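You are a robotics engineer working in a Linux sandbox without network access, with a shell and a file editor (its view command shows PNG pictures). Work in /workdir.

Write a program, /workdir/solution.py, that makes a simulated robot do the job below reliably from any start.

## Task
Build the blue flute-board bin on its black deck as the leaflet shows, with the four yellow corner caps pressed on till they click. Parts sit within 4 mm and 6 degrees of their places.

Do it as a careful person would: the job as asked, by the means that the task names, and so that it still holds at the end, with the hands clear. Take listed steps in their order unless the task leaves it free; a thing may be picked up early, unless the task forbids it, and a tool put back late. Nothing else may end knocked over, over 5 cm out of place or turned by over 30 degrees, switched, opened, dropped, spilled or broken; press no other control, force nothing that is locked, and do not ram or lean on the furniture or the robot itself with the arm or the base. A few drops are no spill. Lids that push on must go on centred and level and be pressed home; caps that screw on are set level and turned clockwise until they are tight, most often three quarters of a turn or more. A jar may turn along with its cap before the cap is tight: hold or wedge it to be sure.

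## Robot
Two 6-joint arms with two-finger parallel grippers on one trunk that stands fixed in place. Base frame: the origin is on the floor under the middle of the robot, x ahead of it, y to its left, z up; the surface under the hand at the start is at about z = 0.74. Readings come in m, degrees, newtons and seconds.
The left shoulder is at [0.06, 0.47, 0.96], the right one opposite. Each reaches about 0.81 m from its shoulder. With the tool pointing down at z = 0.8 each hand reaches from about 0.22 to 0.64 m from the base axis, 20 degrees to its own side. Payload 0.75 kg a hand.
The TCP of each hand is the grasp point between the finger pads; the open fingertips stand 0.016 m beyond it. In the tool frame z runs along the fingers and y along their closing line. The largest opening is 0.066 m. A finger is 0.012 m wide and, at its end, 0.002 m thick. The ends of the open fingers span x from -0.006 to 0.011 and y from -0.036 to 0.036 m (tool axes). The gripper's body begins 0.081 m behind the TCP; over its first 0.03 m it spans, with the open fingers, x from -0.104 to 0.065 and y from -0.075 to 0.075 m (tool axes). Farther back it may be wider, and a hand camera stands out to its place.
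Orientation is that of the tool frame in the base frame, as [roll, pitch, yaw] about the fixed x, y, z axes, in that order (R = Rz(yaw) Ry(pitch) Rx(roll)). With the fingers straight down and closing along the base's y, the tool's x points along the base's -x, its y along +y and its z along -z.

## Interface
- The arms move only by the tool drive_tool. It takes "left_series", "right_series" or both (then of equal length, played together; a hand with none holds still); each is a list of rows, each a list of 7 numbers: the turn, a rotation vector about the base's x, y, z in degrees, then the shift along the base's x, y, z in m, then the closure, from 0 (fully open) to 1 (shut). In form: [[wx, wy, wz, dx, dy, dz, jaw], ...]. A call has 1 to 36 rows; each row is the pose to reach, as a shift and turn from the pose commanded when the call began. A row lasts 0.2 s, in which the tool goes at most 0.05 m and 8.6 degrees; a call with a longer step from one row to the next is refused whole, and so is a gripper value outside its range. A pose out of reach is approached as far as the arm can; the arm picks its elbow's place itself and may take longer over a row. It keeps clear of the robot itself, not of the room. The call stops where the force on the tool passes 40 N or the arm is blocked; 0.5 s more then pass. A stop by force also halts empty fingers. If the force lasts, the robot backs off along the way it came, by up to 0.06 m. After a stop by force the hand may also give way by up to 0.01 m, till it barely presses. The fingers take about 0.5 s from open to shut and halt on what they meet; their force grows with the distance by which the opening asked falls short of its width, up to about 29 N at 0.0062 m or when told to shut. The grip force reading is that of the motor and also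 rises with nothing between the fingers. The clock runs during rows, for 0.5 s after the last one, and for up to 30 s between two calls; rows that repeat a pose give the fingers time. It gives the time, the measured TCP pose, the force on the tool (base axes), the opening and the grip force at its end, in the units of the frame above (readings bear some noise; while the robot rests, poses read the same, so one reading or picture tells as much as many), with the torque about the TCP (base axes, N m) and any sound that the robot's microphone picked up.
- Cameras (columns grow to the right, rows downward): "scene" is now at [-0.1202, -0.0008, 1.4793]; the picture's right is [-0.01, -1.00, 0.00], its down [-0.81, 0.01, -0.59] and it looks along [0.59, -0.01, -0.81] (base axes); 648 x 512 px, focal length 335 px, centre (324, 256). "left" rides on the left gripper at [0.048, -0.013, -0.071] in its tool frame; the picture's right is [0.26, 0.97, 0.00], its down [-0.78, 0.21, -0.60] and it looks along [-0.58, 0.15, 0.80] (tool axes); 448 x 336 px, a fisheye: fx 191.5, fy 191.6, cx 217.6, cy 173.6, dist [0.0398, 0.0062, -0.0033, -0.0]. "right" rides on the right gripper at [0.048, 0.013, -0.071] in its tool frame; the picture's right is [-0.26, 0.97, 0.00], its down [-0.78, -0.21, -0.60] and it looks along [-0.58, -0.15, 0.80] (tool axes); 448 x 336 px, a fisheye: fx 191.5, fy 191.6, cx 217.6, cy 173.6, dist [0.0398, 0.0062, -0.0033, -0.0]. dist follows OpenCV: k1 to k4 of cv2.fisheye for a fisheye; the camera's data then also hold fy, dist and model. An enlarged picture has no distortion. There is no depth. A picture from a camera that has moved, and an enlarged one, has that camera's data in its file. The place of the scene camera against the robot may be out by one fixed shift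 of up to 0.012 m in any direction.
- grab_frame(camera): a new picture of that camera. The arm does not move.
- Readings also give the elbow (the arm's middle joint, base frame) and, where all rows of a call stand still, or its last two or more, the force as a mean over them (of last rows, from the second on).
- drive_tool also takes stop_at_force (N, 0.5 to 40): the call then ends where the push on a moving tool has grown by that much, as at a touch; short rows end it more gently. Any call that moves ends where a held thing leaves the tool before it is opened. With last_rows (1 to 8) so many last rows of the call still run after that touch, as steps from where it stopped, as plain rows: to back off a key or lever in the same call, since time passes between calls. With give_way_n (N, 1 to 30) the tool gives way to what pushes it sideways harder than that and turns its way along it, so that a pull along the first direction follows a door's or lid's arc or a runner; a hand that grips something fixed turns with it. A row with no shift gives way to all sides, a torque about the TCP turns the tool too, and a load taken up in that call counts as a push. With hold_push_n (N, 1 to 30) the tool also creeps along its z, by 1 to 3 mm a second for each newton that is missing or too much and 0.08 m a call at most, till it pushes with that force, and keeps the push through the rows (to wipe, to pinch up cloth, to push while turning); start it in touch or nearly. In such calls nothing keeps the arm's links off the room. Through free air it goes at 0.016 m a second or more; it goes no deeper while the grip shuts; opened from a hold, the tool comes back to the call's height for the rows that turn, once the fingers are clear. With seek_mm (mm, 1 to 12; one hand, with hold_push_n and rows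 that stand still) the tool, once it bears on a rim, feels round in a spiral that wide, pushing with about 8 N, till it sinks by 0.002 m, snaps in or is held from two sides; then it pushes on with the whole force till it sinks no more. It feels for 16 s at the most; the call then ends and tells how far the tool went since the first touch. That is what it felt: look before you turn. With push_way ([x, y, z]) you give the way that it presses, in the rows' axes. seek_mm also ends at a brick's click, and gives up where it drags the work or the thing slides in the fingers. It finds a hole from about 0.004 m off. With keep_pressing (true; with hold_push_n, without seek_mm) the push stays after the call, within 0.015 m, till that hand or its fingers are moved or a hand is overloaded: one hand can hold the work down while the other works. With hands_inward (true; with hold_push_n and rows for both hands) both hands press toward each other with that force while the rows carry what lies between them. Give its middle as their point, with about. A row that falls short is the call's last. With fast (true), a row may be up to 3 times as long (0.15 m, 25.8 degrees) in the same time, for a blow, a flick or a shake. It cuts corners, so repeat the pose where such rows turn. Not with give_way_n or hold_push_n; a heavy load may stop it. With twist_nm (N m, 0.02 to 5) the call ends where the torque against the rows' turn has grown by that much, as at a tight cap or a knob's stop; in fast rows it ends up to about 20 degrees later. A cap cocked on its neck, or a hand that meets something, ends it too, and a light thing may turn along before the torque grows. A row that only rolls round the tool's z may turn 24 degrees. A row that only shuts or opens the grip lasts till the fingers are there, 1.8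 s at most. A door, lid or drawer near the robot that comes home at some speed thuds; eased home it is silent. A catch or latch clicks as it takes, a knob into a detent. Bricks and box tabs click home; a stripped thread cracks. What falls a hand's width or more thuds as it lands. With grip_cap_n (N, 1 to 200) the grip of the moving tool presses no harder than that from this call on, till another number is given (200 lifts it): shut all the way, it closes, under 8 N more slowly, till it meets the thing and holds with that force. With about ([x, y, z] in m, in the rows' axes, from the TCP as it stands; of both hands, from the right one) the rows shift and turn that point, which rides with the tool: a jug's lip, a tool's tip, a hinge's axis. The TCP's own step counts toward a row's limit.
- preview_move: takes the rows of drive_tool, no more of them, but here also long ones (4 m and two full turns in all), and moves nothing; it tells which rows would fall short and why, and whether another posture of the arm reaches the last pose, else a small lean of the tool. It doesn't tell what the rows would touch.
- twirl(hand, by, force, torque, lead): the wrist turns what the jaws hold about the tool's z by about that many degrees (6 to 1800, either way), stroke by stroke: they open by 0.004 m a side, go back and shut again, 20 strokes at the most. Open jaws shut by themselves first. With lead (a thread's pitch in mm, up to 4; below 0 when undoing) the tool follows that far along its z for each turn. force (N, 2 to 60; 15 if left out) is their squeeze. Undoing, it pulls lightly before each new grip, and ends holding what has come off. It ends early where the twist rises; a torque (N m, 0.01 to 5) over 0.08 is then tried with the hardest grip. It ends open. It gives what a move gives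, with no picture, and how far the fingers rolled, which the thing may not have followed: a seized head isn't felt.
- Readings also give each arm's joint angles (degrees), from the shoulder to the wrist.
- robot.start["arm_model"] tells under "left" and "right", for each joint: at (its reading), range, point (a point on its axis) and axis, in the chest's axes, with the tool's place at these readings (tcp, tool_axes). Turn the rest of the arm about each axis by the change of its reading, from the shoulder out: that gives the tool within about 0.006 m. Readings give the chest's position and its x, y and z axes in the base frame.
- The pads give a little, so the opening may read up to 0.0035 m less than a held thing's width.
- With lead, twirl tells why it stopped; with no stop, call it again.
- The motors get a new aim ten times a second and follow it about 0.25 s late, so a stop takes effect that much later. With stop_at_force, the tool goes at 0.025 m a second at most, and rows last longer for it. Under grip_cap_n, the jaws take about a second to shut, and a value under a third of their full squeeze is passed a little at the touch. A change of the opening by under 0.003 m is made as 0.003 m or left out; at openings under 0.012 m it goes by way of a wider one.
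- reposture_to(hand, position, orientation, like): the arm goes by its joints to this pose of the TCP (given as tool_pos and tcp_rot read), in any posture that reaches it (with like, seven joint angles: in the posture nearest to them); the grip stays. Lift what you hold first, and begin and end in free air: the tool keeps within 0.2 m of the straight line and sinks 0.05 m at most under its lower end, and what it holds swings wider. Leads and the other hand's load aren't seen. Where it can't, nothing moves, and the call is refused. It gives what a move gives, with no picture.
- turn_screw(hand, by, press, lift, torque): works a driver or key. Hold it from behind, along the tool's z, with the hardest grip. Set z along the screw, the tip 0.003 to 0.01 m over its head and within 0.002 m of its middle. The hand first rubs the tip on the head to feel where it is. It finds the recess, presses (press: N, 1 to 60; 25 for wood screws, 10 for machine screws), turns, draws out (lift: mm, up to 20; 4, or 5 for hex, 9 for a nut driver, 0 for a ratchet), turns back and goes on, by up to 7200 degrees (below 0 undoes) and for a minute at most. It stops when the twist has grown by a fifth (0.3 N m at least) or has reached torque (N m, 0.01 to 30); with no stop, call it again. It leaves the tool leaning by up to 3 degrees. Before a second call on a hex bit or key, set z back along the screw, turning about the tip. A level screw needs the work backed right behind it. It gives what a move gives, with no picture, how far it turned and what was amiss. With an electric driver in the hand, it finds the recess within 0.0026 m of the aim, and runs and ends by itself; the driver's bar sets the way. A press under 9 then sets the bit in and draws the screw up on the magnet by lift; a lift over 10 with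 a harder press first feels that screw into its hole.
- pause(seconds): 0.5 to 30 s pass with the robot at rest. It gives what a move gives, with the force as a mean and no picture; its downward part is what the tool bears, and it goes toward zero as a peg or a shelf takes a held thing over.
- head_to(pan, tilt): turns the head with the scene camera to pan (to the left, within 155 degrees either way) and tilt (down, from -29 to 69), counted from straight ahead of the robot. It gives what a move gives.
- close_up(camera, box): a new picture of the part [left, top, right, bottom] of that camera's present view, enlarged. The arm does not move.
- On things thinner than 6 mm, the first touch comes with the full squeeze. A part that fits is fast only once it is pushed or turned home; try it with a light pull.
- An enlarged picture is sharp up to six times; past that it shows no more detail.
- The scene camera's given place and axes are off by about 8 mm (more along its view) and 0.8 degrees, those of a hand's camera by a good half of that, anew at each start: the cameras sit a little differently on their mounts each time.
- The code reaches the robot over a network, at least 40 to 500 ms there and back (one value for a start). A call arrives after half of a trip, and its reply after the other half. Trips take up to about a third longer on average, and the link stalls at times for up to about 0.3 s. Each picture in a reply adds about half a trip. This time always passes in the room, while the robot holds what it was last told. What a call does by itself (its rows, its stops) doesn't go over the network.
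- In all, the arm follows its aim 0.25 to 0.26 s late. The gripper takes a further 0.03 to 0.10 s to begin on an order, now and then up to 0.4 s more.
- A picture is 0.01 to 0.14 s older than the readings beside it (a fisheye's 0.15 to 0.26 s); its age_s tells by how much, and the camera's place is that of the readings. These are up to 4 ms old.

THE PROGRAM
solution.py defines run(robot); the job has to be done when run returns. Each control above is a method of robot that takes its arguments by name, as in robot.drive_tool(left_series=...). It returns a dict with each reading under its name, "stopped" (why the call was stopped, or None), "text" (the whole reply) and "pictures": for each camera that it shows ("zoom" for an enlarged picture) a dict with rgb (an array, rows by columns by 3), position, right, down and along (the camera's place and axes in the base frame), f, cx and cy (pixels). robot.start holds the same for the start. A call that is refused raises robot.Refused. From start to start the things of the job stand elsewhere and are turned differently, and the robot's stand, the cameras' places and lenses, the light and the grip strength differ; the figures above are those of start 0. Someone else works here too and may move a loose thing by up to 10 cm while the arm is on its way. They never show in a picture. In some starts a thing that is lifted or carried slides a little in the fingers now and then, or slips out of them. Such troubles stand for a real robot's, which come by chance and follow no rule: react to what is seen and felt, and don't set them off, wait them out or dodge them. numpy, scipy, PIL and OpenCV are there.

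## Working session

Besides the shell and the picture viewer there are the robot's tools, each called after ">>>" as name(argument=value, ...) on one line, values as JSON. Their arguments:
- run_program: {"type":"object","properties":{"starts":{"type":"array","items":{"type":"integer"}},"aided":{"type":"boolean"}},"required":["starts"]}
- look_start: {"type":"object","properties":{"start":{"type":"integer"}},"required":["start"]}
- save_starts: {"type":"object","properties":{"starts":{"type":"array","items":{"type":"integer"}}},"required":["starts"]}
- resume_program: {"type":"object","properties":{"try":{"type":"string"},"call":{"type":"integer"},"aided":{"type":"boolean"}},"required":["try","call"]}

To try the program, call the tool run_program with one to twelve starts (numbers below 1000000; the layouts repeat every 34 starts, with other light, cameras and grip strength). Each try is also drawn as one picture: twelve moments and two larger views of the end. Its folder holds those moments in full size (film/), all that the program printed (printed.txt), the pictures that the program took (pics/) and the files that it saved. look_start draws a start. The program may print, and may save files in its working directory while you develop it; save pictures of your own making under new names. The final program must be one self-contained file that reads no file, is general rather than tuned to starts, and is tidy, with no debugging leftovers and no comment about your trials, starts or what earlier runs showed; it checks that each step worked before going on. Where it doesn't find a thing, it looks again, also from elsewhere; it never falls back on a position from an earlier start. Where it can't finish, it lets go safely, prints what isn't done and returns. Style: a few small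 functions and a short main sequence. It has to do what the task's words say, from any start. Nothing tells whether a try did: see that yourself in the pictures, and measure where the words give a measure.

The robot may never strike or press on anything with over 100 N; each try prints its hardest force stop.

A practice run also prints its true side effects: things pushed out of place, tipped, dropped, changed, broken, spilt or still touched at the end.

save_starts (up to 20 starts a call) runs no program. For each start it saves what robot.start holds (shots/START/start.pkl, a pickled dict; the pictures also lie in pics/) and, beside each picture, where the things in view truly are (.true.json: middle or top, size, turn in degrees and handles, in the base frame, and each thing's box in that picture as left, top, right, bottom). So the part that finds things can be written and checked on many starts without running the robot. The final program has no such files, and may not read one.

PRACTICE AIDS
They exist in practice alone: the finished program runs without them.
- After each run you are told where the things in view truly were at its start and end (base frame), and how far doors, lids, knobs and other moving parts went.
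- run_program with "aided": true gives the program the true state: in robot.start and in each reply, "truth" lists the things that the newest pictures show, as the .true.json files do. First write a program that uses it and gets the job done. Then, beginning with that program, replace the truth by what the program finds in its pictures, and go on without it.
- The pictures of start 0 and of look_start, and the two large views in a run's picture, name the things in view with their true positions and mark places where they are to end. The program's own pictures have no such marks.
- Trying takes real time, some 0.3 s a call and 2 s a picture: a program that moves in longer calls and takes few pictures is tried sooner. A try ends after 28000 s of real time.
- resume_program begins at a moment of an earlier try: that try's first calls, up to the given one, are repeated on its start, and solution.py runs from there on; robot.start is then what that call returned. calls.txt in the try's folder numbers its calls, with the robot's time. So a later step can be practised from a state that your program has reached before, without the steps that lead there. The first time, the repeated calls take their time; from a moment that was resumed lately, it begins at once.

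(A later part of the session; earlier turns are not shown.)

```bash
cd /workdir; sed -n 105,190p src/b_vision.py; cat src/d_parts.py src/e_maps.py src/f_survey.py
```

```text
        pixels = self.picture.project(apply(T, shape.points))
        spacing = norm(self.picture.project(apply(T, shape.points + shape.tangents)) - pixels, axis=1) * shape.spacing
        sparse = np.arange(len(pixels)) * 0.618034 % 1 < spacing / 5
        outward = unit(np.cross(sight, shape.tangents))
        outward *= np.sign((outward * (shape.face1 + shape.face2)).sum(1))[:, None]
        rows = np.stack([apply(T, shape.points), shape.tangents @ T[:3, :3].T, outward @ T[:3, :3].T], 1)
        wanted = (front1 ^ front2) & shape.has_colour if outline else (front1 ^ front2) | crease
        return rows[wanted & sparse & self.picture.shows(pixels)]

    def drift(self, directions):
        """Pixels moved for each millimetre."""
        return (self.picture.project(self.points + 0.01 * directions) - self.pixels) * 100

    def across(self, offsets):
        return self.pixels[:, None] + self.normals[:, None] * offsets[..., None]

    def colouring(self, spots):
        values = np.zeros(spots.shape[:2])
        for k in np.unique(self.owner):
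            values[self.owner == k] = sample(self.picture.mask(self.bodies[k].colour), spots[self.owner == k])
        return values

    def colour_ends(self, reach):
        """Pixel offsets, up to `reach` millimetres away, at which each body's colour ends, and how clearly."""
        offsets = np.clip(reach * self.scale / 24, 0.5, 4)[:, None] * np.arange(-28, 29)
        total = np.cumsum(self.colouring(self.across(offsets)), 1)
        drop = (2 * total[:, 4:-4] - total[:, :-8] - total[:, 8:]) / 4
        found, strength = peaks(drop, drop, (offsets[:, 4:-4] + offsets[:, 5:-3]) / 2)
        return found, ramp(strength, 0.2, 0.6)

    def contrasts(self, reach):
        """Pixel offsets, up to `reach` millimetres away, at which the picture has an edge, and how clearly.

        Edges are placed by the cube of the tones, which goes about as the light does; else bright things would swell.
        """
        count = int(np.clip(2 * reach * np.median(self.scale), 8, 40))
        step = np.clip(reach * self.scale / count, 0.5, 3)[:, None]
        offsets = step * np.arange(-count, count + 1)
        lines = [self.across(offsets) + k * self.along[:, None] for k in (-2, 0, 2)]
        profile = sum(sample(self.picture.tones, line, cv2.INTER_CUBIC) for line in lines) / 3
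        steps = (norm(values[:, 2:] - values[:, :-2], axis=2) for values in (profile ** 3, profile))
        found, strength = peaks(*steps, offsets[:, 1:-1])
        return found, ramp(strength / np.tanh(0.8 * step), 4, 16) * (0.5 + 0.5 * self.colouring(self.across(found - 2)))

    def slopes(self, free):
        """How the samples move across their edges with the six pose numbers of each free body."""
        slope = np.stack([(self.drift(axis) * self.normals).sum(1) for axis in np.eye(3)], 1)
        columns = []
        for body in free:
            T = body.T
            sign = np.array([b.rides_on(body) for b in self.bodies], float) - self.picture.camera.rides_on(body)
            push = slope * sign[self.owner, None]
            columns += [push @ T[:3, :3], np.radians(np.cross(self.points - T[:3, 3], push)) @ T[:3, :3]]
        return np.hstack(columns)


def peaks(values, strengths, offsets):
    """The offsets and strengths of the four strongest peaks in each row of values."""
    crest = strengths * (values >= maximum_filter1d(values, 7))
    best = np.argsort(-crest[:, 1:-1] * (1.3 - abs(np.linspace(-1, 1, values.shape[1] - 2))))[:, :4] + 1
    before, top, after = (np.take_along_axis(values, best + k, 1) for k in (-1, 0, 1))
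    fraction = np.clip((before - after) / np.minimum(before - 2 * top + after, -1e-6) / 2, -0.5, 0.5)
    return offsets[:, :1] + (best + fraction) * np.diff(offsets[:, :2]), np.take_along_axis(crest, best, 1)


def best_match(slopes, found, strength, blurs, now, starts):
    """Robust least squares from several starts, in units of the doubts; the best result and each sample's match."""
    x = starts
    for blur in blurs:
        misses = found - ((x - now) @ slopes.T)[..., None]
        match = strength / (1 + (misses / blur[..., None]) ** 2) ** 2
        pick = match.argmax(2)[..., None]
        miss, match = (np.take_along_axis(a, pick, 2)[..., 0] for a in (misses, match))
        best = (match.sum(1) - (x ** 2).sum(1)).argmax()
        weighted = slopes.T * (match / blur ** 2 / 4)[:, None]
        x = x + np.linalg.solve(weighted @ slopes + np.eye(len(now)), weighted @ miss[..., None] - x[..., None])[..., 0]
    return x[best], (abs(miss[best]) < 0.8) & (match[best] > 0.08)


def fit(pictures, bodies, free, solids, reach=0):
    """Moves the free bodies till the edges of `bodies` lie on those in the pictures.

    `free` gives each one's doubt as six numbers (three shifts, three turns, in its own axes). With a `reach`,
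    colours that far off are sought first. Returns for each body how many of its edge samples match, of how many.
    """
    first, doubts = [body.local for body in free], np.concatenate(list(free.values())).astype(float)


# ---------------------------------------------------------------- the parts

def grasps(heights, headings, leans, offsets=(0,), aside=0):
    """Poses of the tool on a part, each with what it costs: the first height, lean and offset are best."""
    return [(spin(z=towards) @ shift(offset, aside, height) @ grip_pose(0, lean),
             abs(height - heights[0]) / 8 + abs(lean - leans[0]) / 15 + abs(offset - offsets[0]) / 30)
            for height, towards, lean, offset in itertools.product(heights, headings, leans, offsets)]


def pinches(*arguments):
    """Grasps that place the very ends of the fingers, for a part that is low or narrow."""
    return [(shift(z=3 * abs(grasp[2, 0])) @ grasp @ shift(-2.5, 0, -10), cost) for grasp, cost in grasps(*arguments)]


class Kind:
    """A kind of thing.

    `width` is what the jaws close on, `holds` are for carrying it and `handles` for dragging the deck by it. `gates`
    are the heights over its seat where it enters something, and `twins` tells how many of its turns are alike.
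    """

    def __init__(self, name, shape, colour, width=0.0, holds=(), handles=(), gates=(), twins=1, tilts=(0,)):
        self.name, self.shape, self.colour, self.width = name, shape, colour, width
        self.holds, self.handles, self.gates, self.tilts = holds, handles, gates, tilts
        self.twins = spin(z=np.arange(twins) * 360 / twins)
        self.foot = shape.corners[shape.corners[:, 2] < 1]
        self.proper, self.rest = self, np.eye(4)

    def fallen(self, rest, shaper, width, holds, twins):
        """This kind as it lies after a fall; `rest` is the part's own pose in the axes of the table under it."""
        kind = Kind(self.name, shaper(rest), self.colour, width, holds, gates=self.gates, twins=twins, tilts=self.tilts)
        kind.proper, kind.rest = self, rest
        return kind


ALONG, ACROSS, TILTS = (0, 180), (90, 270), (0, 6, -6, 12, -12, 18, -18, 26, -26)
SILLS = [grasp for side in (1, -1) for grasp in grasps([27], ALONG, (10, 30, 45), (-50,), 70 * side)
         + grasps([27], ACROSS, (10, 30, 45), (-25,), 100 * side)]
DECK = Kind('deck', deck_shape(), 'black', 7.7, handles=SILLS, twins=2)
STAND = Kind('stand', Shape([box((-110, 110), (-30, 30), (0, 24))]), 'brown')
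RACK = Kind('rack', rack_shape(), 'brown')
POST = Kind('post', post_shape(), 'grey', 20, pinches([81, 97], ALONG + ACROSS, (10, 0, 20, 30, 45, 60, 70)),
            pinches([88], ALONG + ACROSS, (10, 40)), gates=[23])
LONG_WALL = Kind('long wall', wall_shape(189, 87), 'blue', 4, grasps([72], ALONG, (10, 0, 20, 30), (0, -20, -40)),
                 grasps([81], ALONG, (10, 30), (-35,)), gates=[90], twins=2, tilts=TILTS)
SHORT_WALL = Kind('short wall', wall_shape(129, 89.5), 'blue', 4, grasps([84], ALONG, (10, 0, 20, 30), (0, -15)),
                  grasps([84], ALONG, (10, 30), (-10,)), gates=[90], twins=2, tilts=TILTS)
DIVIDER = Kind('divider', SHORT_WALL.shape, 'blue', 4, SHORT_WALL.holds, gates=[110, 22], twins=2, tilts=TILTS)
CHANNEL = Kind('channel', channel_shape(), 'grey', 12,
               pinches([9], ALONG, (10, 0, 20, 30, 40, -15), (-10, 10, -35)), gates=[16], twins=2, tilts=TILTS)
CAP = Kind('cap', cap_shape(), 'yellow', 30,
           pinches([9], range(0, 360, 30), (10, 0, 20, 30, 40, 48, -12, -25)), gates=[9], twins=12)
ON_BACK, ON_SIDE = shift(z=16) @ spin(x=180), shift(0, 8, 6) @ spin(x=90)
OFF_CENTRE = pinches([9], ALONG, (20, 10, 30, 40), (-40,))
CHANNEL_ON_BACK = CHANNEL.fallen(ON_BACK, channel_shape, 12, OFF_CENTRE, 2)
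CHANNEL_ON_SIDE = CHANNEL.fallen(ON_SIDE, channel_shape, 16, OFF_CENTRE, 1)
CAP_ON_BACK = CAP.fallen(ON_BACK, cap_shape, 30, CAP.holds, 12)
POSTURES = {CHANNEL: [(CHANNEL, 0), (CHANNEL_ON_BACK, 0), (CHANNEL_ON_SIDE, 0), (CHANNEL_ON_SIDE, 180)],
            CAP: [(CAP, 0), (CAP_ON_BACK, 0)]}

CORNERS = shift([-100, 100, 100, -100], [-70, -70, 70, 70]) @ spin(z=[0, 90, 180, 270])
STEPS = [(POST, CORNERS @ shift(z=5.9)),
         (LONG_WALL, shift(0, [-70, 70], 28)),
         (SHORT_WALL, shift([-100, 100], 0, 28) @ spin(z=90)),
         (DIVIDER, shift([0], 0, 5.9) @ spin(z=90)),
         (CHANNEL, shift(0, [-70, 70], 102)),
         (CAP, CORNERS @ shift(z=117.9))]
LOADS = {STAND: [(POST, shift(x, 0, 6)) for x in (-82.5, -27.5, 27.5, 82.5)],
         RACK: list(zip([DIVIDER, SHORT_WALL, SHORT_WALL, LONG_WALL, LONG_WALL], shift(0, range(-100, 101, 50), 8)))}
COUNTS = {RACK: 1, DECK: 1, STAND: 1, CAP: 4, CHANNEL: 2}


class Thing(Body):
    def __init__(self, kind, local=None, parent=None):
        super().__init__(kind.name, kind.shape, kind.colour, local, parent)
        self.kind, self.seat = kind, None

    def become(self, kind, local):
        self.kind, self.shape, self.local = kind, kind.shape, local


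def corners_of(*bodies):
    return np.vstack([apply(body.T, body.shape.corners) for body in bodies])


# ---------------------------------------------------------------- maps of the table

CELL, MAP_CORNER, MAP_SHAPE = 2.0, np.array([60, -700]), (720, 480)  # rows run along y, columns along x


def cells(points):
    return np.int32((points[..., :2] - MAP_CORNER) / CELL + 0.5)


def read(chart, points):
    column, row = np.moveaxis(cells(points), -1, 0)
    return chart[row.clip(0, MAP_SHAPE[0] - 1), column.clip(0, MAP_SHAPE[1] - 1)]


def spread(poses, points):
    """The points as they lie under each of the poses."""
    return points @ np.swapaxes(poses[..., :3, :3], -1, -2) + poses[..., None, :3, 3]


def grown(chart, by):
    size = 2 * int(by / CELL) + 1
    return cv2.dilate(chart.astype(np.float32), cv2.getStructuringElement(cv2.MORPH_ELLIPSE, (size, size)))


def distances(mask):
    return CELL * cv2.distanceTransform(np.uint8(~mask), cv2.DIST_L2, 5).clip(0, 500)


def relief(things):
    """How high the things stand over each cell, with a margin round them."""
    heights = np.zeros(MAP_SHAPE, np.float32)
    for piece in sorted((apply(t.T, piece) for t in things for piece in t.shape.pieces), key=lambda p: p[:, 2].max()):
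        cv2.fillConvexPoly(heights, cv2.convexHull(cells(piece)), piece[:, 2].max() - TABLE)
    return grown(heights, 4)


# ---------------------------------------------------------------- finding things

COLOURS = 'table', 'black', 'grey', 'blue', 'yellow', 'brown'
MAP_POINTS = stack(*np.meshgrid(*(a + CELL * np.arange(n) for a, n in zip(MAP_CORNER, MAP_SHAPE[::-1]))), TABLE)
SCENE_DOUBT, LYING_DOUBT = (8, 8, 12, 0.8, 0.8, 0.8), (4, 4, 0.3, 0.1, 0.1, 2)
STORED_DOUBTS = {STAND: (1.5, 1, 0.3, 0.7, 0.7, 2), RACK: (1.5, 0.7, 0.3, 3, 0.4, 1)}
FOUND = 0.4  # the least score of a match on the map


class TopView:
    """The colours in some pictures of one camera, laid out on the map of the table."""

    def __init__(self, pictures):
        self.camera, self.eye = pictures[0].camera, pictures[0].camera.T[:3, 3]
        rgb, self.unseen = np.zeros((*MAP_SHAPE, 3)), np.ones(MAP_SHAPE, bool)
        for picture in pictures:
            pixels = picture.project(MAP_POINTS)
            shown = picture.shows(pixels)
            rgb[shown], self.unseen[shown] = sample(picture.rgb, pixels)[shown] * picture.camera.gains, False
        self.masks = colour_masks(rgb)

    def paint(self, bodies, whole=True):
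        """Where the bodies appear, each with the number of its colour."""
        labels = np.zeros(MAP_SHAPE, np.uint8)
        for body in sorted(bodies, key=lambda b: (b.parent is not None, -norm(b.T[:3, 3] - self.eye))):
            T, number = body.T, COLOURS.index(body.colour) if body.colour in COLOURS else 1
            for piece in body.shape.pieces if whole else body.shape.coloured:
                rays = apply(T, piece) - self.eye
                spots = self.eye + rays * (TABLE - self.eye[2]) / np.minimum(rays[:, 2:], -10)
                if rays[:, 2].mean() < -20:
                    cv2.fillConvexPoly(labels, cv2.convexHull(cells(spots)), number)
        return labels

    def evidence(self, others):
        """For each colour, what a cell counts inside a thing's outline; for the table's, what it counts round it."""
        platform = self.paint([body for body in others if body.shape is PLATFORM])
        unknown = self.unseen | (grown(self.paint(others), 2) + grown(platform, 8) > 0)
        inside = [np.where(unknown, 0.25, self.masks[colour]) for colour in COLOURS[1:]]
        shaded = MAP_POINTS[..., 0] < 200  # by the robot's platform
        return np.float32([np.where(unknown | shaded, -0.15, self.masks['table'] - 1), *inside])

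    def match(self, evidence, group, T, reach):
        """The best score of a group, whose first member carries the rest, within reach of T, and where that is."""
        before, group[0].local = group[0].local, T
        labels, group[0].local = self.paint(group, whole=False), before
        outline = cv2.dilate(labels, np.ones((9, 9)))
        x, y, width, height = cv2.boundingRect(outline)
        labels, outline = (a[y:y + height, x:x + width] for a in (labels, outline))
        steps, scores, inside = int(reach / CELL), np.zeros((1, 1), np.float32), np.count_nonzero(labels)
        ring = np.count_nonzero(outline) - inside
        for number in np.unique(labels[outline > 0]):
            weight = 1 / inside if number else np.clip(1 / inside, 0.5 / ring, 1.4 / ring)
            window = cv2.getRectSubPix(evidence[number], (width + 2 * steps, height + 2 * steps),
                                       (x + (width - 1) / 2, y + (height - 1) / 2))
            template = np.float32((outline > 0) & (labels == number))
            scores = scores + weight * cv2.matchTemplate(window, template, cv2.TM_CCORR)
        _, score, _, where = cv2.minMaxLoc(scores)
        return score, shift(*(np.array(where) - steps) * CELL * 0.95) @ T

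    def search(self, evidence, group, places, reach):
        """The best match of a group within reach of the places; of turns that look alike, the nearest to its own."""
        half = 180 / len(group[0].kind.twins)
        yaws = heading(group[0].T[:3, 0]) + np.arange(-half, half, 8)
        found = [self.match(evidence, group, on_table(x, y, yaw), reach) for x, y, _ in places for yaw in yaws]
        for step in (3, 1):
            best = [T for _, T in sorted(found, key=lambda match: -match[0])[:step]]
            found = [self.match(evidence, group, T @ spin(z=k * step), 10 * step) for T in best for k in range(-2, 3)]
        return max(found, key=lambda match: match[0], default=(0, None))


def doubts(rig, things):
    free = [thing for thing in things if thing.parent is not rig.deck and not rig.holder(thing)]
    return {thing: STORED_DOUBTS[thing.parent.kind] if thing.parent else LYING_DOUBT for thing in free}


def follow_moves(rig, view, things):
    """Finds those of the things that have been moved."""
    for thing in things:
        group = rig.on(thing)
        evidence = view.evidence([solid for solid in rig.solids() if solid not in group])
        here = view.match(evidence, group, thing.T, 2)[0]
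        score, T = view.search(evidence, group, [thing.T[:3, 3]], 130)
        if score > max(FOUND, here + 0.06):
            thing.local = T


def missing(rig):
    return [kind for kind, count in COUNTS.items() for _ in range(count - len(rig.all(kind)))]


def find_posture(rig, camera, part):
    """Finds which way up a small part lies, upright in doubt; tells whether a close view shows such a part at all."""
    picture, here, tried = rig.picture(camera, corners_of(part), 10), part.local, []
    postures = POSTURES[part.kind][:None if rig.begun else 1]
    for (kind, turn), aside in itertools.product(postures, box((0, -12, 12), (0, -8, 8), (0,))):
        part.become(kind, here @ pose(aside, (0, 0, turn)))
        hits, count = rig.fit([picture], [part], {part: LYING_DOUBT})[part]
        score = 2 * hits - count * (0.9 if kind is kind.proper else 1)
        tried.append((score, -len(tried), kind, part.local, hits > 0.36 * (count + 10)))
    *_, kind, local, shown = max(tried)
    part.become(kind, local)
    return shown


def find_missing(rig, view, kinds=COUNTS):
    """Adds what the view shows of the things that are not known. Once the work has begun, they may have fallen."""
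    for kind in [*kinds, CHANNEL_ON_SIDE] if rig.begun else kinds:
        doubtful, mistaken = kind.proper in POSTURES and (rig.begun or view.camera is not rig.scene), []
        while kind.proper in missing(rig) and len(mistaken) < 3:
            first, evidence = Thing(kind), view.evidence(rig.solids() + mistaken)
            evidence[1:] *= rig.ground if kind.holds else 1
            group = [first, *(Thing(part, place, first) for part, place in LOADS.get(kind, ()))]
            reach, side = (90, 620) if kind in LOADS else (350, 700)
            places = box(np.arange(170 + reach, 790, 2 * reach), np.arange(reach - side, 700, 2 * reach), (0,))
            likely = read(distances(evidence[COLOURS.index(kind.colour)] > 0.8), places) < 1.5 * reach
            score, T = view.search(evidence, group, places[likely], reach)
            if score < FOUND:
                break
            first.become(kind.proper, T)
            rig.things += group
            if doubtful and not find_posture(rig, view.camera, first):
                rig.things.remove(first)
                mistaken.append(Thing(kind, T))


def chart_room(rig, view):
    """Maps the table's free top, the ground where small things may lie unseen, and what rises round it."""
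    top = np.uint8((view.masks['table'] > 0.3) | (grown(view.paint(rig.things), 8) > 0))
    top = cv2.morphologyEx(cv2.morphologyEx(top, cv2.MORPH_CLOSE, np.ones((7, 7))), cv2.MORPH_OPEN, np.ones((21, 21)))
    labels, x = cv2.connectedComponents(top)[1], MAP_POINTS[..., 0]
    rig.floor = labels == read(labels, rig.deck.T[:3, 3])
    front, (rim, _, height) = x[0, int(np.median(rig.floor[200:-200].argmax(1)))], PLATFORM.high
    gap = np.interp(height, (TABLE, view.eye[2]), (front, view.eye[0])) - rim  # seen between platform and table
    rig.platform.local = shift(np.clip(gap, -20, 10))
    rig.ground = (x > (front if gap > 20 else 150)) & (x < 550) & (rig.floor.mean(1, keepdims=True) > 0.1)
    rig.ground |= cv2.morphologyEx(np.uint8(rig.floor), cv2.MORPH_CLOSE, np.ones((31, 31))) > 0
    beside = (grown(rig.floor, 20).max(1, keepdims=True) == 0) & (x > 380)
    rig.room = np.max([3 * distances(rig.floor | (x < 620)), np.float32(600) * beside, relief([rig.platform])], 0)


def groove_darkness(rig, picture, T):
    """How much darker than its flanks a groove on the +x side of a post at T would be; a little if it is hidden."""
    marks = np.vstack([box((7, 8.5), (-1, 0, 1), (112.1,)), box((10.1,), (0,), range(60, 110, 10))])
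    rows = np.stack([apply(T, marks + [0, y, 0]) for y in (0, 5.5, -5.5)])
    seen = ~hidden_by(rig.solids(), picture.camera.T[:3, 3], rows.reshape(-1, 3)).reshape(3, -1).any(0)
    groove, *flanks = sample(picture.tones, picture.project(rows)).mean(2)
    return np.mean([*(1 - groove / np.minimum(*flanks))[seen], 0.08])


def orient_posts(rig, picture, posts):
    """Turns each post's model so that its grooves lie on the two darkest sides."""
    first, tried = {post: post.local for post in posts}, {post: [] for post in posts}
    for angle in (0, 90, 180, 270):
        rig.accept({post: first[post] @ spin(z=angle) for post in posts})
        rig.fit([picture], posts, doubts(rig, posts))
        for post in posts:
            darkness = sum(groove_darkness(rig, picture, T) for T in post.T @ spin(z=[0, 90]))
            tried[post].append((darkness, angle, post.local))
    rig.accept({post: max(tried[post])[2] for post in posts})


def place_scene_camera(rig, pictures):
    """Corrects the scene camera's pose by the large things, whose sizes are known, and maps the table."""
    find_missing(rig, TopView(pictures), (RACK, DECK, STAND))
    if {RACK, DECK, STAND} & set(missing(rig)):
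        raise Trouble('the deck, the stand or the rack is not to be seen')
    for reach in (10, 0):
        rig.fit(pictures, rig.things, {rig.scene: SCENE_DOUBT, **doubts(rig, rig.things)}, reach)
    view = TopView(pictures)
    chart_room(rig, view)
    find_missing(rig, view)
    chart_room(rig, view)


def survey(rig):
    """Brings all that is known of the table up to date from the scene camera."""
    pictures = [rig.picture(rig.scene, box((200, 800), (y - 210, y + 210), (TABLE,)), 0) for y in (-400, 0, 400)]
    if rig.floor is None:
        place_scene_camera(rig, pictures)
    view = TopView(pictures)
    follow_moves(rig, view, [thing for kind in (RACK, DECK, STAND) for thing in rig.all(kind)])
    find_missing(rig, view)
    follow_moves(rig, view, rig.loose())
    lying = [thing for thing in rig.things if not rig.holder(thing)]
    rig.fit(pictures, lying, doubts(rig, lying), 6)
    posts = [post for post in rig.all(POST) if post.parent in rig.all(STAND)]
    if posts:
        orient_posts(rig, rig.picture(rig.scene, corners_of(*posts), 4), posts)
```

```bash
cd /workdir; cat src/g_planning.py
```

```text
# ---------------------------------------------------------------- planning

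FINGER_SKIN = FINGERS[0].skin(10)
CAMERA_SKIN = box((36, 50, 68), (-28, -10, 10, 28), (-63, -95))
GRIPPER_SKIN = np.vstack([GRIPPER.skin(14) * [1.08, 1.04, 1] + [0, 0, 4], CAMERA_SKIN])
GRIP_COST = 3.0  # of taking hold of the deck once more
Way = namedtuple('Way', 'arm part grasp seat cost tilt', defaults=[0])


def gripper_skin(kind):
    """Points on the gripper as it is opened for that kind of part."""
    finger = FINGER_SKIN + [0, kind.width / 2 + 10, 0]
    return np.float32(np.vstack([finger, finger * [1, -1, 1], GRIPPER_SKIN]))


def has_room(poses, kind, heights):
    """Whether the gripper stays above the relief at each pose."""
    points = spread(np.float32(poses), gripper_skin(kind))
    return (points[..., 2] - TABLE > read(heights, points)).all(-1)


def strain(arm, poses, exact=False):
    """What each pose costs the arm; infinite where it is out of reach. `exact` work needs a bent elbow and wrist."""
    costs, near = np.full(len(poses), np.inf), norm(arm.wrist(poses), axis=1) < 640
    if near.any():
        aims = arm.corrected(poses[near], inv(arm.error))
        span, (_, rise, _, roll, pitch, twist) = norm(arm.wrist(aims), axis=1), abs(arm.inverse(aims)).T
        stretch = 2 * ramp(span, 555, 595) ** 2 + ramp(pitch, 40, 18) ** 2 + 2 * ramp(rise, 74, 80) ** 2
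        cost = (1 + 3 * exact) * stretch + ramp(span, 390, 250) + ramp(roll, 45, 110) + 2 * ramp(twist, 80, 150)
        fine = (span > 160) & (span < 595) & (rise < 80) & (pitch > 18) & (pitch < 118) & (roll < 110) & (twist < 150)
        costs[near] = np.where(fine, cost, np.inf)
    return costs


def surroundings(rig, *without):
    """The relief of all that is not on the deck."""
    things = [t for t in rig.things if not (t.rides_on(rig.deck) or rig.holder(t) or t in without)]
    return np.maximum(rig.room, relief(things))


def tilted(grasp, angle, height):
    """A grasp, tilted sideways about the line along the part at that height and raised as much as a fingertip dips."""
    return shift(z=height + np.abs(angle) / 4) @ spin(x=angle) @ shift(z=-height) @ grasp


def grudge(arm, grasp):
    """An extra cost for a grasp that has just led to trouble."""
    return 2 * sum(way.arm is arm and way.grasp is grasp for way in arm.rig.failed)


def picks(rig, part):
    """The arms and grasps that can take a part, the deck aside; each with the tilt sideways that suits it best."""
    if rig.holder(part):
        return [Way(rig.holder(part), part, inv(part.T) @ rig.holder(part).hand.T, None, 0)]
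    kind, heights, found = part.kind, surroundings(rig, part), []
    for arm, (grasp, cost) in itertools.product(rig.arms, kind.holds):
        poses = part.T @ tilted(grasp, kind.tilts, grasp[2, 3])
        costs = np.where(has_room(poses, kind, heights), cost + strain(arm, poses) + np.abs(kind.tilts) / 4, np.inf)
        if costs.min() < np.inf:
            found.append(Way(arm, part, grasp, None, costs.min() + grudge(arm, grasp), kind.tilts[costs.argmin()]))
    return found


def ways_to(rig, kind, seats):
    """All ways to take a part of that kind and set it in one of the seats."""
    parts = [t for t in rig.all(kind) if t.seat is None]
    parts = [t for t in parts if rig.holder(t)] or [t for t in parts if t.parent is rig.deck] or parts
    places, built = np.concatenate([seat @ kind.twins for seat in seats]), relief(rig.on(rig.deck))
    return [way._replace(seat=seat) for part in parts for way in picks(rig, part)
            for seat in places[has_room(rig.deck.T @ places @ way.grasp, kind, built)]]


def costs_with(ways, decks):
    """What each way costs with the deck at each of the poses."""
    known = {}
    for way in ways:
        tool = way.seat @ shift(z=way.part.kind.gates[0]) @ way.grasp
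        key = way.arm, (tool.round(2) + 0.0).tobytes()
        if key not in known:
            known[key] = np.float32(strain(way.arm, decks @ tool, exact=True))
        yield way.cost + known[key]


def best_way(rig, ways, deck, margin=0):
    """The cheapest way that has room both at the part and at its seat with the deck at that pose, and its cost."""
    costs = np.ravel(list(costs_with(ways, deck[None])))
    built, around = grown(relief(rig.on(rig.deck)), margin), grown(surroundings(rig), margin)
    for k in np.argsort(costs)[:np.isfinite(costs).sum()]:
        way = ways[k]
        if (has_room(deck @ way.seat @ way.grasp, way.part.kind, around)
                and has_room(rig.deck.T @ inv(deck) @ way.part.T @ way.grasp, way.part.kind, built)):
            return way, costs[k]
    return None, np.inf


def gaps(poses, points, mask):
    """How far the points stay from the mask under each pose."""
    chart = distances(mask)
    return np.concatenate([read(chart, spread(some, points)).min(1) for some in np.array_split(poses, 20)])


def footprint(kind):
    low, high = kind.shape.low, kind.shape.high
    return box(*(np.linspace(low[k], high[k], int((high - low)[k] / 22) + 2) for k in (0, 1)), (0,))


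def deck_poses(rig):
    """The deck's present pose and all others that have room, with a price for coming near other things."""
    own, points = relief([rig.deck]) > 0, footprint(DECK)
    fixed = relief(rig.on(*rig.all(STAND)) + rig.on(*rig.all(RACK))) > 0
    barred = fixed | (grown(rig.floor | own, 16) == 0) | (rig.room > 0)
    poses = on_table(*box(range(210, 700, 18), range(-400, 450, 18), range(0, 360, 9)).T)
    poses = poses[read(distances(barred), poses[:, :3, 3]) > 85]
    poses = np.concatenate([[rig.deck.T], poses[gaps(poses, points, barred) > 7]])
    to_fixed, to_loose = gaps(poses, points, barred), gaps(poses, points, relief(rig.loose()) > 0)
    return poses, 1.5 * ramp(to_fixed, 30, 5) + ramp(to_loose, 30, 5) + 6 * (to_loose < 5)


def handles(rig):
    """The ways to take hold of the deck, by a sill or by a part that is in it."""
    found = []
    for part in rig.on(rig.deck):
        heights = relief(t for t in rig.on(rig.deck) if t is not part)
        for grasp, cost in part.kind.handles:
            tool = part.T @ grasp
            if has_room(tool, part.kind, heights) and read(heights, tool[:3, 3]) < tool[2, 3] - TABLE:
                found += [Way(arm, part, grasp, inv(rig.deck.T) @ part.T, cost + 2 * grudge(arm, grasp))
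                          for arm in rig.arms if not rig.on(arm.grip)]
    return found


def drag_graph(rig, poses, prices, holds):
    """Nodes are the deck's poses, first at rest and then once for each handle; links take hold, drag or let go."""
    count, around, links = len(poses), surroundings(rig), []
    marks = np.hstack([poses[:, :2, 3], 120 * poses[:, :2, 0]])
    pairs = cKDTree(marks).query_pairs(28, output_type='ndarray')
    a, b = np.vstack([pairs, pairs[:, ::-1]]).T
    lengths = norm(marks[a] - marks[b], axis=1) / 200
    for k, way in enumerate(holds, 1):
        tools = poses @ way.seat @ way.grasp
        costs = strain(way.arm, tools)
        for some in np.array_split(np.flatnonzero(np.isfinite(costs)), 10):
            costs[some[~has_room(tools[some], way.part.kind, around)]] = np.inf
        fine = np.isfinite(costs)
        nodes, steps = np.flatnonzero(fine), fine[a] & fine[b]
        links += [(GRIP_COST + (way.cost + costs[nodes]) / 2, nodes, k * count + nodes),
                  (0.01 + prices[nodes], k * count + nodes, nodes),
                  (lengths[steps] * (1 + 3 * prices + costs)[b[steps]], k * count + a[steps], k * count + b[steps])]
    weights, sources, targets = (np.concatenate(column) for column in zip(*links))
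    return csr_matrix((weights, (sources, targets)), shape=[count * (len(holds) + 1)] * 2)


def best_goal(rig, ways, poses, efforts):
    """The number of the deck's pose that is cheapest to reach and to work at. A very short drag would not come true."""
    moves = norm(spread(poses - poses[0], DECK.foot), axis=2).max(1)
    goals = np.flatnonzero(np.isfinite(efforts) & ((moves == 0) | (moves > 30)))
    goals, by_seat = goals[::len(goals) // 2500 + 1], {}
    for way, costs in zip(ways, costs_with(ways, poses[goals])):
        key = tuple(way.seat[:3, 3].round())
        by_seat[key] = np.minimum(by_seat.get(key, np.inf), costs)
    costs, best, lowest = np.array(list(by_seat.values())), None, np.inf
    extras = efforts[goals] + np.minimum(costs - np.nan_to_num(costs.min(0)), GRIP_COST).sum(0)
    for least, extra, goal in sorted(zip(extras + costs.min(0), extras, goals))[:400]:
        total = extra + best_way(rig, ways, poses[goal], 10 * (goal > 0))[1] if least < lowest else np.inf
        if total < lowest:
            best, lowest = goal, total
    if best is None:
        raise Trouble('the deck cannot be brought within reach')
    return best


def best_drag(rig, ways):
    """The handle and path of the first drag toward the best pose for the open seats; none if the deck is there."""
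    (poses, prices), holds, trail = deck_poses(rig), handles(rig), []
    efforts, before = dijkstra(drag_graph(rig, poses, prices, holds), indices=0, return_predecessors=True)
    node = best_goal(rig, ways, poses, efforts[:len(poses)])
    while node > 0:
        trail, node = [divmod(node, len(poses))] + trail, before[node]
    first = list(itertools.takewhile(lambda step: step[0], trail))
    return (holds[first[0][0] - 1], poses[[step[1] for step in first]]) if first else (None, None)


def way_aside(rig, part, path):
    """A way to lay a small part down well away from the deck's path and from all other things."""
    busy = (surroundings(rig, part) > 0) | ~rig.floor
    busy[tuple(cells(spread(path, footprint(DECK))).reshape(-1, 2).T[::-1])] = True
    spots = on_table(*box(range(220, 700, 20), range(-640, 660, 20), range(0, 360, 30)).T)
    room = gaps(spots, footprint(part.kind), busy)
    spots, room = spots[room > 15], room[room > 15]
    prices = 4 * ramp(room, 60, 15) + 4 * ramp(abs(spots[:, 1, 3]), 450, 100) + 2 * ramp(spots[:, 0, 3], 520, 700)
    built, around = relief(rig.on(rig.deck)), np.maximum(surroundings(rig, part), relief(rig.on(rig.deck)))
    for way in sorted(picks(rig, part), key=lambda way: way.cost):
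        costs = prices + strain(way.arm, spots @ way.grasp)
        for spot in spots[np.argsort(costs)[:min(50, np.isfinite(costs).sum())]]:
            if has_room(part.T @ way.grasp, part.kind, built) and has_room(spot @ way.grasp, part.kind, around):
                return way._replace(seat=spot)
    return None


def way_across(giver, part):
    """The other hand's grasp on a fallen part that one hand holds, and the part's pose in the air for it."""
    kind, taker = part.kind.proper, giver.rig.arms[giver is giver.rig.left]
    held = inv(part.T @ part.kind.rest) @ giver.hand.T
    towards, lean, twist = box(range(-135, 136, 15), range(30, 91, 12), range(-120, 121, 15)).T
    places = box((380, 440, 500), (-60, 0, 60), (1030, 1080))
    tools = (pose(places)[:, None] @ grip_pose(towards, lean) @ spin(z=twist)).reshape(-1, 4, 4)

    def effort(arm, poses):
        """The camera should face the deck, to keep its bearings."""
        eyes = poses @ arm.camera.local
        aside = arccos((unit(arm.rig.deck.T[:3, 3] - eyes[:, :3, 3]) * eyes[:, :3, 2]).sum(1))
        return strain(arm, poses, exact=True) + 6 * ramp(aside, 20, 80)

    own = effort(giver, tools)
    airs, own = tools[own < 6] @ inv(held), own[own < 6]
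    other, ways = cKDTree(apply(held, gripper_skin(part.kind))), []
    for grasp, cost in kind.holds:
        gap = other.query(spread(shift(z=range(0, 61, 15)) @ grasp, gripper_skin(kind)))[0].min()
        if gap > 12:
            costs = own + cost + 3 * ramp(gap, 35, 12) + grudge(taker, grasp) + effort(taker, airs @ grasp)
            costs += strain(taker, airs @ shift(z=80) @ grasp)
            ways.append(Way(taker, part, grasp, airs[costs.argmin()], costs.min()))
    if not any(way.cost < np.inf for way in ways):
        raise Trouble(f'the {part.name} cannot be turned over')
    return min(ways, key=lambda way: way.cost)


def in_the_way(rig, path):
    """The small parts that the deck would push on its path."""
    points = spread(path, footprint(DECK))
    return [part for part in rig.loose() if read(relief([part]), points).any()]
```

```bash
cd /workdir; cat src/h_handling.py src/i_main.py
```

```text
# ---------------------------------------------------------------- handling

HAND_DOUBT, FIRST_DOUBT, MOUNT_DOUBT = (3, 3, 3, 1, 1, 1), (15, 15, 12, 4, 4, 4), (4, 4, 8, 0.5, 0.5, 0.5)
HELD_DOUBT, SEATED_DOUBT = (3, 0.7, 3, 0.8, 3, 0.8), (0.2, 0.2, 0.3, 0.5, 0.5, 0.3)
SEEN, WELL_SEEN = 0.42, 0.6  # shares of a thing's edges that match the pictures
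ASIDE, ASKEW = pose(box(*[(0, -27, 27)] * 3)), pose(turn=np.vstack([5 * np.eye(3), -5 * np.eye(3), np.zeros(3)]))


def calibrate(arm):
    """Refines the given place of the hand's camera by the fingers in its picture, over a ground that shows them."""
    nominal = arm.camera.local
    arm.anchor()
    for step in (0, 50, 50, 50):
        arm.move(shift(y=step * np.sign(arm.shoulder[1])) @ arm.hand.T)
        matches = arm.rig.fit([arm.rig.picture(arm.camera)], arm.fingers, {arm.camera: MOUNT_DOUBT}, 12)
        if all(share(matches, finger) > 0.5 for finger in arm.fingers):
            return
        arm.camera.local = nominal


def best_bearings(arm, pictures, bodies, guesses):
    """Fits the hand from each guess; gives the best share of edges that match, their number and that pose.

    The first guess is given a start, so that a few chance matches cannot overrule it.
    """
    tried = []
    for guess in guesses:
        arm.hand.local = guess
        matches = [arm.rig.fit(pictures, bodies, {arm.hand: FIRST_DOUBT}, reach) for reach in (30, 10)][-1]
        matched, count = share(matches, *bodies), sum(count for _, count in matches.values())
        tried.append((matched + (0 if tried else 15 / (count + 10)), matched, count, arm.hand.local))
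    return max(tried, key=lambda result: result[0])[1:]


def get_bearings(arm):
    """Finds where the hand truly is from all that its camera sees; returns that picture.

    If the hand leans far over or the fit is poor, the search is wider and the scene camera looks at the fingers too.
    """
    rig, here, fingers = arm.rig, arm.hand.local, corners_of(*arm.fingers)
    picture, bodies = rig.picture(arm.camera), [thing for thing in rig.things if not rig.holder(thing)]
    matched, count, found = best_bearings(arm, [picture], bodies, [here, arm.reading])
    if here[2, 2] > -0.6 or (count > 100 and matched < WELL_SEEN):
        pictures, guesses = [picture, rig.picture(rig.scene, fingers, 25)], [*ASIDE @ here, *arm.reading @ ASKEW]
        matched, count, found = best_bearings(arm, pictures, bodies + arm.fingers, guesses)
    if count > 100 and matched < 0.35:
        rig.accept({arm.hand: here})
        raise Trouble(f'the {arm.side} hand has lost its bearings')
    rig.accept({arm.hand: found})
    return picture


def between_jaws(T):
    """What the shut jaws leave of a small pose in the tool's axes: a slide and a turn along their faces."""
    return pose(T[:3, 3] * [1, 0, 1], turn_between(np.eye(4), T) * [0, 1, 0])


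def find_ends(rig, pictures, part, slides):
    """A long part that has slid lengthwise still lies on its old edges, so slides are tried; tells how far it has."""
    here, tried = part.local, []
    doubt = np.r_[0.3 + np.ptp(slides[:, :3, 3], axis=0) / len(slides) / 2, 0.1, 0.1, 0.1]
    for slide in (np.eye(4), *slides):
        part.local = here @ slide
        hits, count = rig.fit(pictures, [part], {part: doubt})[part]
        tried.append((2 * hits - count * (1 if tried else 0.9), -len(tried), part.local))
    _, number, best = max(tried)
    part.local = best if number else here
    return norm((part.local - here)[:3, 3])


def look(arm, groups, spots, reach=0, others=(), also=()):
    """Measures the hand, what it holds and some groups of things in close views of the spots; each group must show."""
    rig, bodies = arm.rig, [*itertools.chain(*groups), *others]
    pictures = [rig.picture(arm.camera), rig.picture(arm.camera, spots), rig.picture(rig.scene, spots)]
    posts = [post for post in rig.seated(POST) if post in bodies]
    rig.accept({arm.grip: between_jaws(arm.grip.local), **{post: post.seat for post in posts}})
    free = {arm.hand: HAND_DOUBT, (rig.holder(bodies[0]) or arm).hand: HAND_DOUBT, arm.grip: HELD_DOUBT,
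            **doubts(rig, bodies), **dict.fromkeys(posts, SEATED_DOUBT), **dict(also)}
    if reach > 4 and bodies[0].kind is POST and rig.holder(bodies[0]):
        find_ends(rig, pictures[:2], bodies[0], shift(z=range(-36, 0, 4)))
    best = before = {body: body.local for body in free}
    best_share = SEEN
    for wide, more in ((reach, 1), (10, 2), (25, 4)):
        widened = {body: [doubt * more if doubt > 1 else doubt for doubt in free[body]] for body in free}
        matches = rig.fit(pictures, bodies, widened, wide)
        least = min(share(matches, *group) for group in groups)
        if least > best_share:
            best, best_share = {body: body.local for body in free}, least + 0.1
        rig.accept(before)
        if least > WELL_SEEN:
            break
    rig.accept(best)
    if best is before:
        raise Trouble(f'the {min(groups, key=lambda group: share(matches, *group))[0].name} is not where it was')
    if reach > 4 and bodies[0].kind.proper is CHANNEL:
        if find_ends(rig, pictures, bodies[0], shift(range(-90, 91, 15))) > 10:
            raise Trouble('the channel has slid')


def travel(arm, T):
    """Goes up, across and down, so that the fingers and what they hold clear everything."""
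    if norm(arm.clear(arm.hand.T) - arm.hand.T) > 3:
        arm.move(arm.clear(arm.hand.T))
    arm.anchor()
    arm.follow(arm.swing(arm.clear(T)))
    arm.move(T)


def park(arm):
    side = np.sign(arm.shoulder[1])
    rest = placed(grip_pose(-20 * side), (250, 400 * side, 1130))
    if norm(rest - arm.hand.T) > 20:
        travel(arm, rest)


def look_around(rig):
    """Seeks the things that are missing with the hands' cameras, from one place after another."""
    for (x, y, towards), arm in itertools.product([(330, 220, -100), (480, 260, -45), (310, 420, -70)], rig.arms[::-1]):
        if missing(rig) and not rig.on(arm.grip):
            side = np.sign(arm.shoulder[1])
            arm.open_to(OPENING)
            travel(arm, placed(grip_pose(towards * side), (x, y * side, 980)))
            find_missing(rig, TopView([get_bearings(arm) if rig.things else rig.picture(arm.camera)]))
            park(arm)


def grip(arm, part, grasp, tilt=0):
    """Comes down on a part, looking again as it nears, and shuts the fingers on it.

    Where the arm is too short to come straight, it comes with a tilt and tips the part toward itself on its foot.
    """
    rig, approach = arm.rig, tilted(grasp, tilt, grasp[2, 3])
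    rig.failed.append(Way(arm, part, grasp, None, 0))
    group = rig.on(rig.deck) if part.rides_on(rig.deck) else [part]
    near = [thing for thing in rig.things if thing not in group and norm((thing.T - part.T)[:2, 3]) < 250]
    spots = apply(part.T @ grasp, box((-45, 45), (-30, 30), (-15, 45)))
    arm.open_to(part.kind.width + 20)
    travel(arm, arm.clear(part.T @ shift(z=60) @ approach))
    get_bearings(arm)
    look(arm, [group], spots, 8, near)
    for height in (30, 0):
        arm.settle(part.T @ shift(z=height) @ approach, 1.5)
        look(arm, [group], spots, 5 * (height > 0), near)
    arm.settle(part.T @ tilted(grasp, tilt * HAND / (HAND + grasp[2, 3]), 0), 1)
    arm.open_to(0)
    arm.grip.local = np.eye(4)
    if abs(arm.opening - part.kind.width + 1) > 2.5:
        raise Trouble(f'the {part.name} is not between the fingers')


def let_go(arm, kind):
    arm.open_to(kind.width + 18)
    arm.move(shift(z=40) @ arm.hand.T, 12)


def carry_to(arm, part, T):
    """Where the hand must be for the part to be at T."""
    return T @ inv(part.T) @ arm.hand.T


def attach(arm, part, grasp):
    part.parent, part.seat, part.local = arm.grip, None, between_jaws(inv(arm.hand.T) @ part.T @ grasp) @ inv(grasp)


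def take(way):
    """Grips a part and draws it up, first out from under the robot's platform if it reaches there.

    A loose part that is not found is forgotten, so that it is sought anew.
    """
    arm, part = way.arm, way.part
    try:
        grip(arm, part, way.grasp, way.tilt)
    except Trouble:
        if not part.parent:
            arm.rig.things.remove(part)
        raise
    under = corners_of(arm.rig.platform)[:, 0].max() + 20 - corners_of(part)[:, 0].min() if not part.parent else 0
    attach(arm, part, way.grasp)
    arm.rig.begun = True
    if under > 0:
        arm.move(shift(under, 0, 6) @ arm.hand.T, 8, free=False)
    arm.move(carry_to(arm, part, part.T @ shift(z=45)), 8)
    look(arm, [[part]], corners_of(part), 6)


def turn_over(giver, part):
    """Passes a fallen part to the other hand, which takes it by its top; the hand that is left empty draws back."""
    way, fallen = way_across(giver, part), part.kind
    travel(giver, carry_to(giver, part, way.seat @ inv(fallen.rest)))
    get_bearings(giver)
    part.become(fallen.proper, part.local @ fallen.rest)
    empty = way.arm
    try:
        grip(way.arm, part, way.grasp)
        attach(way.arm, part, way.grasp)
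        empty = giver
    except Trouble:
        part.become(fallen, part.local @ inv(fallen.rest))
        raise
    finally:
        empty.open_to(fallen.width + 18)
        empty.move(empty.hand.T @ shift(z=-70), 12)
        park(empty)


def lay_down(arm, part, spot):
    travel(arm, carry_to(arm, part, spot @ shift(z=40)))
    get_bearings(arm)
    arm.move(carry_to(arm, part, spot @ shift(z=8)), 4, free=False)
    arm.move(carry_to(arm, part, spot @ shift(z=-6)), 2, free=False)
    part.parent, part.local = None, spot
    let_go(arm, part.kind)


def place_of(rig, seat):
    """Where a seat on the deck is, shifted as the tops of the posts beside it lean."""
    beside = [post for post in rig.seated(POST) if norm((post.seat - seat)[:2, 3]) < 110]
    leans = [(post.local - post.seat)[:2] @ [0, 0, 112, 1] for post in beside]
    return rig.deck.T @ shift(*np.mean(leans or [(0, 0)], 0)) @ seat


def over(arm, part, seat, height):
    return carry_to(arm, part, place_of(arm.rig, seat) @ shift(z=height))


def offset(arm, part, seat, reach=0):
    """How far each corner of a held part's foot is from where it belongs, in the seat's axes."""
    rig, foot = arm.rig, part.kind.foot
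    spots = np.vstack([apply(part.T, foot), apply(rig.deck.T @ seat @ shift(z=part.kind.gates[0]), foot)])
    look(arm, [[part], rig.on(rig.deck)], spots, reach)
    return apply(inv(place_of(rig, seat)) @ part.T, foot) - foot


def lower(arm, part, seat, gate):
    """Lowers a part into a gate, sliding off an end that catches; tells whether it has entered."""
    arm.move(over(arm, part, seat, max(gate - 8, 2)), 2, free=False)
    heights = offset(arm, part, seat)[:, 2]
    if heights.min() + 3 < gate - 3 < heights.max():
        aside = -4 * np.sign(part.kind.foot[heights.argmax(), 0]) * part.T[:3, 0] * [1, 1, 0]
        arm.move(shift(*aside) @ arm.hand.T, 1, free=False)
        arm.move(shift(z=-8) @ arm.hand.T, 2, free=False)
        heights = offset(arm, part, seat)[:, 2]
    return heights.max() < gate - 3


def engage(arm, part, seat, gate):
    """Lines a held part up just above a gate, by sight, till it enters."""
    for attempt in range(10):
        arm.move(over(arm, part, seat, gate + 20), 15)
        arm.move(over(arm, part, seat, gate + 4), 2)
        if abs(offset(arm, part, seat)[:, :2]).max() < 0.8 + 0.15 * attempt and lower(arm, part, seat, gate):
            return
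    raise Trouble(f'the {part.name} does not enter its seat')


def push_home(arm, part, seat):
    """Slides an entered part down and presses till it is seen to be home."""
    if (inv(arm.rig.deck.T @ seat) @ part.T)[2, 3] > 8:
        arm.move(over(arm, part, seat, 3), 5, free=False)
    for force, allowed in ((10, 2), (15, 2.5), (20, 3), (26, 4), (32, 6)):
        arm.press(force)
        if offset(arm, part, seat, 4)[:, 2].max() < allowed:
            return True
    raise Trouble(f'the {part.name} does not go home')


def clicks(arm, *forces):
    """Presses harder and harder till a click has been heard; tells whether it has."""
    for force in forces:
        if not arm.rig.clicked:
            arm.press(force)
    return arm.rig.clicked


def poke(arm, cap):
    """Presses on the middle of a cap with the shut fingertips, which cannot slide down its sides."""
    arm.open_to(0)
    look(arm, [arm.rig.on(arm.rig.deck)], corners_of(cap))
    tips = corners_of(*arm.fingers)
    T = shift(*apply(cap.T, (0, 0, 16)) - tips[np.argsort(tips[:, 2])[:4]].mean(0)) @ arm.hand.T
    arm.settle(shift(z=9) @ T)
    arm.move(T, 2, free=False)
    clicks(arm, 15, 20, 25, 30, 34)
    arm.move(shift(z=40) @ arm.hand.T, 12)
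    if not arm.rig.clicked:
        raise Trouble('the cap does not click')


def check_seated(arm, part):
    """Measures a part that has been let go in its seat; one that stands off it counts as not set."""
    rig, corners = arm.rig, part.shape.corners
    others = [thing for thing in rig.on(rig.deck) if thing is not part]
    look(arm, [[part], others], corners_of(part), also={part: (1.5, 1.5, 3, 1, 1, 1)})
    misses = apply(part.local, corners) - apply(part.seat, corners)
    if max(*abs(misses[:, 2]), norm(misses.mean(0))) > 3.3 and part.kind is not CAP:
        part.seat = None
        raise Trouble(f'the {part.name} stands off its seat')
    part.local = part.seat


def insert(arm, part, seat):
    """Carries a held part to its seat, lines it up, presses it home, lets go and checks it."""
    rig = arm.rig
    travel(arm, arm.clear(over(arm, part, seat, part.kind.gates[0] + 35)))
    get_bearings(arm)
    offset(arm, part, seat, 8)
    rig.clicked = False
    for gate in part.kind.gates:
        engage(arm, part, seat, gate)
    home = clicks(arm, 10, 15, 20) if part.kind is CAP else push_home(arm, part, seat)
    part.parent, part.local, part.seat = rig.deck, seat, seat if home else None
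    let_go(arm, part.kind)
    if not home:
        poke(arm, part)
        part.seat = seat
    check_seated(arm, part)


def drag(way, path):
    """Slides the deck along a path by one of its handles."""
    arm, deck = way.arm, way.arm.rig.deck
    grip(arm, way.part, way.grasp)
    held = inv(deck.T) @ arm.hand.T
    joints = np.array([arm.joints, *(arm.joints_for(T @ held) for T in path[1:])])
    joints[1:-1] = (joints[:-2] + joints[1:-1] + joints[2:]) / 3
    arm.follow([a + (b - a) * t for a, b in zip(joints, joints[1:]) for t in (1 / 3, 2 / 3, 1)], free=False)
    arm.press(5)
    T = arm.hand.T @ inv(held)
    deck.local = on_table(*T[:2, 3], heading(T[:3, 0]))
    let_go(arm, way.part.kind)


# ---------------------------------------------------------------- the job

def open_seats(rig):
    """The kind of part that is next, and its seats that are still empty."""
    for kind, seats in STEPS:
        seats = [seat for seat in seats if all(norm((seat - part.seat)[:3, 3]) > 4 for part in rig.seated(kind))]
        if seats:
            return kind, seats
    return None, []


def put_away(rig, kinds):
    """Lays down what the hands hold of these kinds, and finds it anew as it then lies."""
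    for part in [part for part in rig.things if rig.holder(part) and part.kind.proper in kinds]:
        rig.holder(part).grip.local = np.eye(4)
        way = way_aside(rig, part, rig.deck.T[None])
        if way:
            lay_down(way.arm, part, way.seat)
            rig.things.remove(part)
            take_stock(rig)


def advance(rig, kind, seats):
    """Sets one part, or moves the deck or a small part in its way so that one can be set."""
    put_away(rig, (CHANNEL, CAP))
    ways = ways_to(rig, kind, seats)
    if not ways:
        rig.things = [thing for thing in rig.things if thing.parent or thing.kind.proper is not kind]
        look_around(rig)
        raise Trouble(f'no {kind.name} can be taken')
    way, cost = best_way(rig, ways, rig.deck.T)
    handle, path = best_drag(rig, ways) if not way or cost > min(way.cost for way in ways) + 1.5 else (None, None)
    if not handle:
        if not rig.holder(way.part):
            take(way)
        return insert(way.arm, way.part, way.seat) if way.part.kind is kind else turn_over(way.arm, way.part)
    for part in in_the_way(rig, path):
        aside = way_aside(rig, part, path)
        if aside and not rig.on(aside.arm.grip):
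            take(aside)
            return lay_down(aside.arm, part, aside.seat)
    return drag(handle, path)


def back_off(rig):
    """After trouble, each hand keeps a part that it still holds and opens on anything else."""
    for arm in rig.arms:
        for part in rig.on(arm.grip):
            if arm.opening < part.kind.width - 3:
                rig.things.remove(part)
        if not rig.on(arm.grip):
            arm.open_to(arm.opening + 15 * (arm.closure == 1))


def take_stock(rig):
    """Takes the hands out of the way and surveys the table; the first time, they seek what that does not show."""
    first = rig.floor is None
    for arm in rig.arms:
        park(arm)
    try:
        survey(rig)
    finally:
        if first:
            look_around(rig)
    return open_seats(rig)


def give_up(rig):
    """Sets down what the hands hold, takes them clear and tells what is left to do."""
    with suppress(Trouble, rig.robot.Refused):
        put_away(rig, [kind for kind, _ in STEPS])
        for arm in rig.arms:
            park(arm)
    left = {kind.name: len(seats) - len(rig.seated(kind)) for kind, seats in STEPS}
    print('Not finished. Still to be set:', ', '.join(f'{count} x {name}' for name, count in left.items() if count))


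def run(robot):
    """Goes on step by step till no seat is empty, or till seven steps in a row have failed."""
    rig, troubles = Rig(robot), 0
    for arm in rig.arms:
        with suppress(Trouble, robot.Refused):
            calibrate(arm)
    for _ in range(80):
        try:
            kind, seats = take_stock(rig)
            if not seats:
                return print('The bin is built.')
            advance(rig, kind, seats)
            troubles, rig.failed = 0, []
        except (Trouble, robot.Refused) as trouble:
            print('Trouble:', trouble)
            back_off(rig)
            troubles += 1
            if troubles == 7:
                break
    give_up(rig)
```

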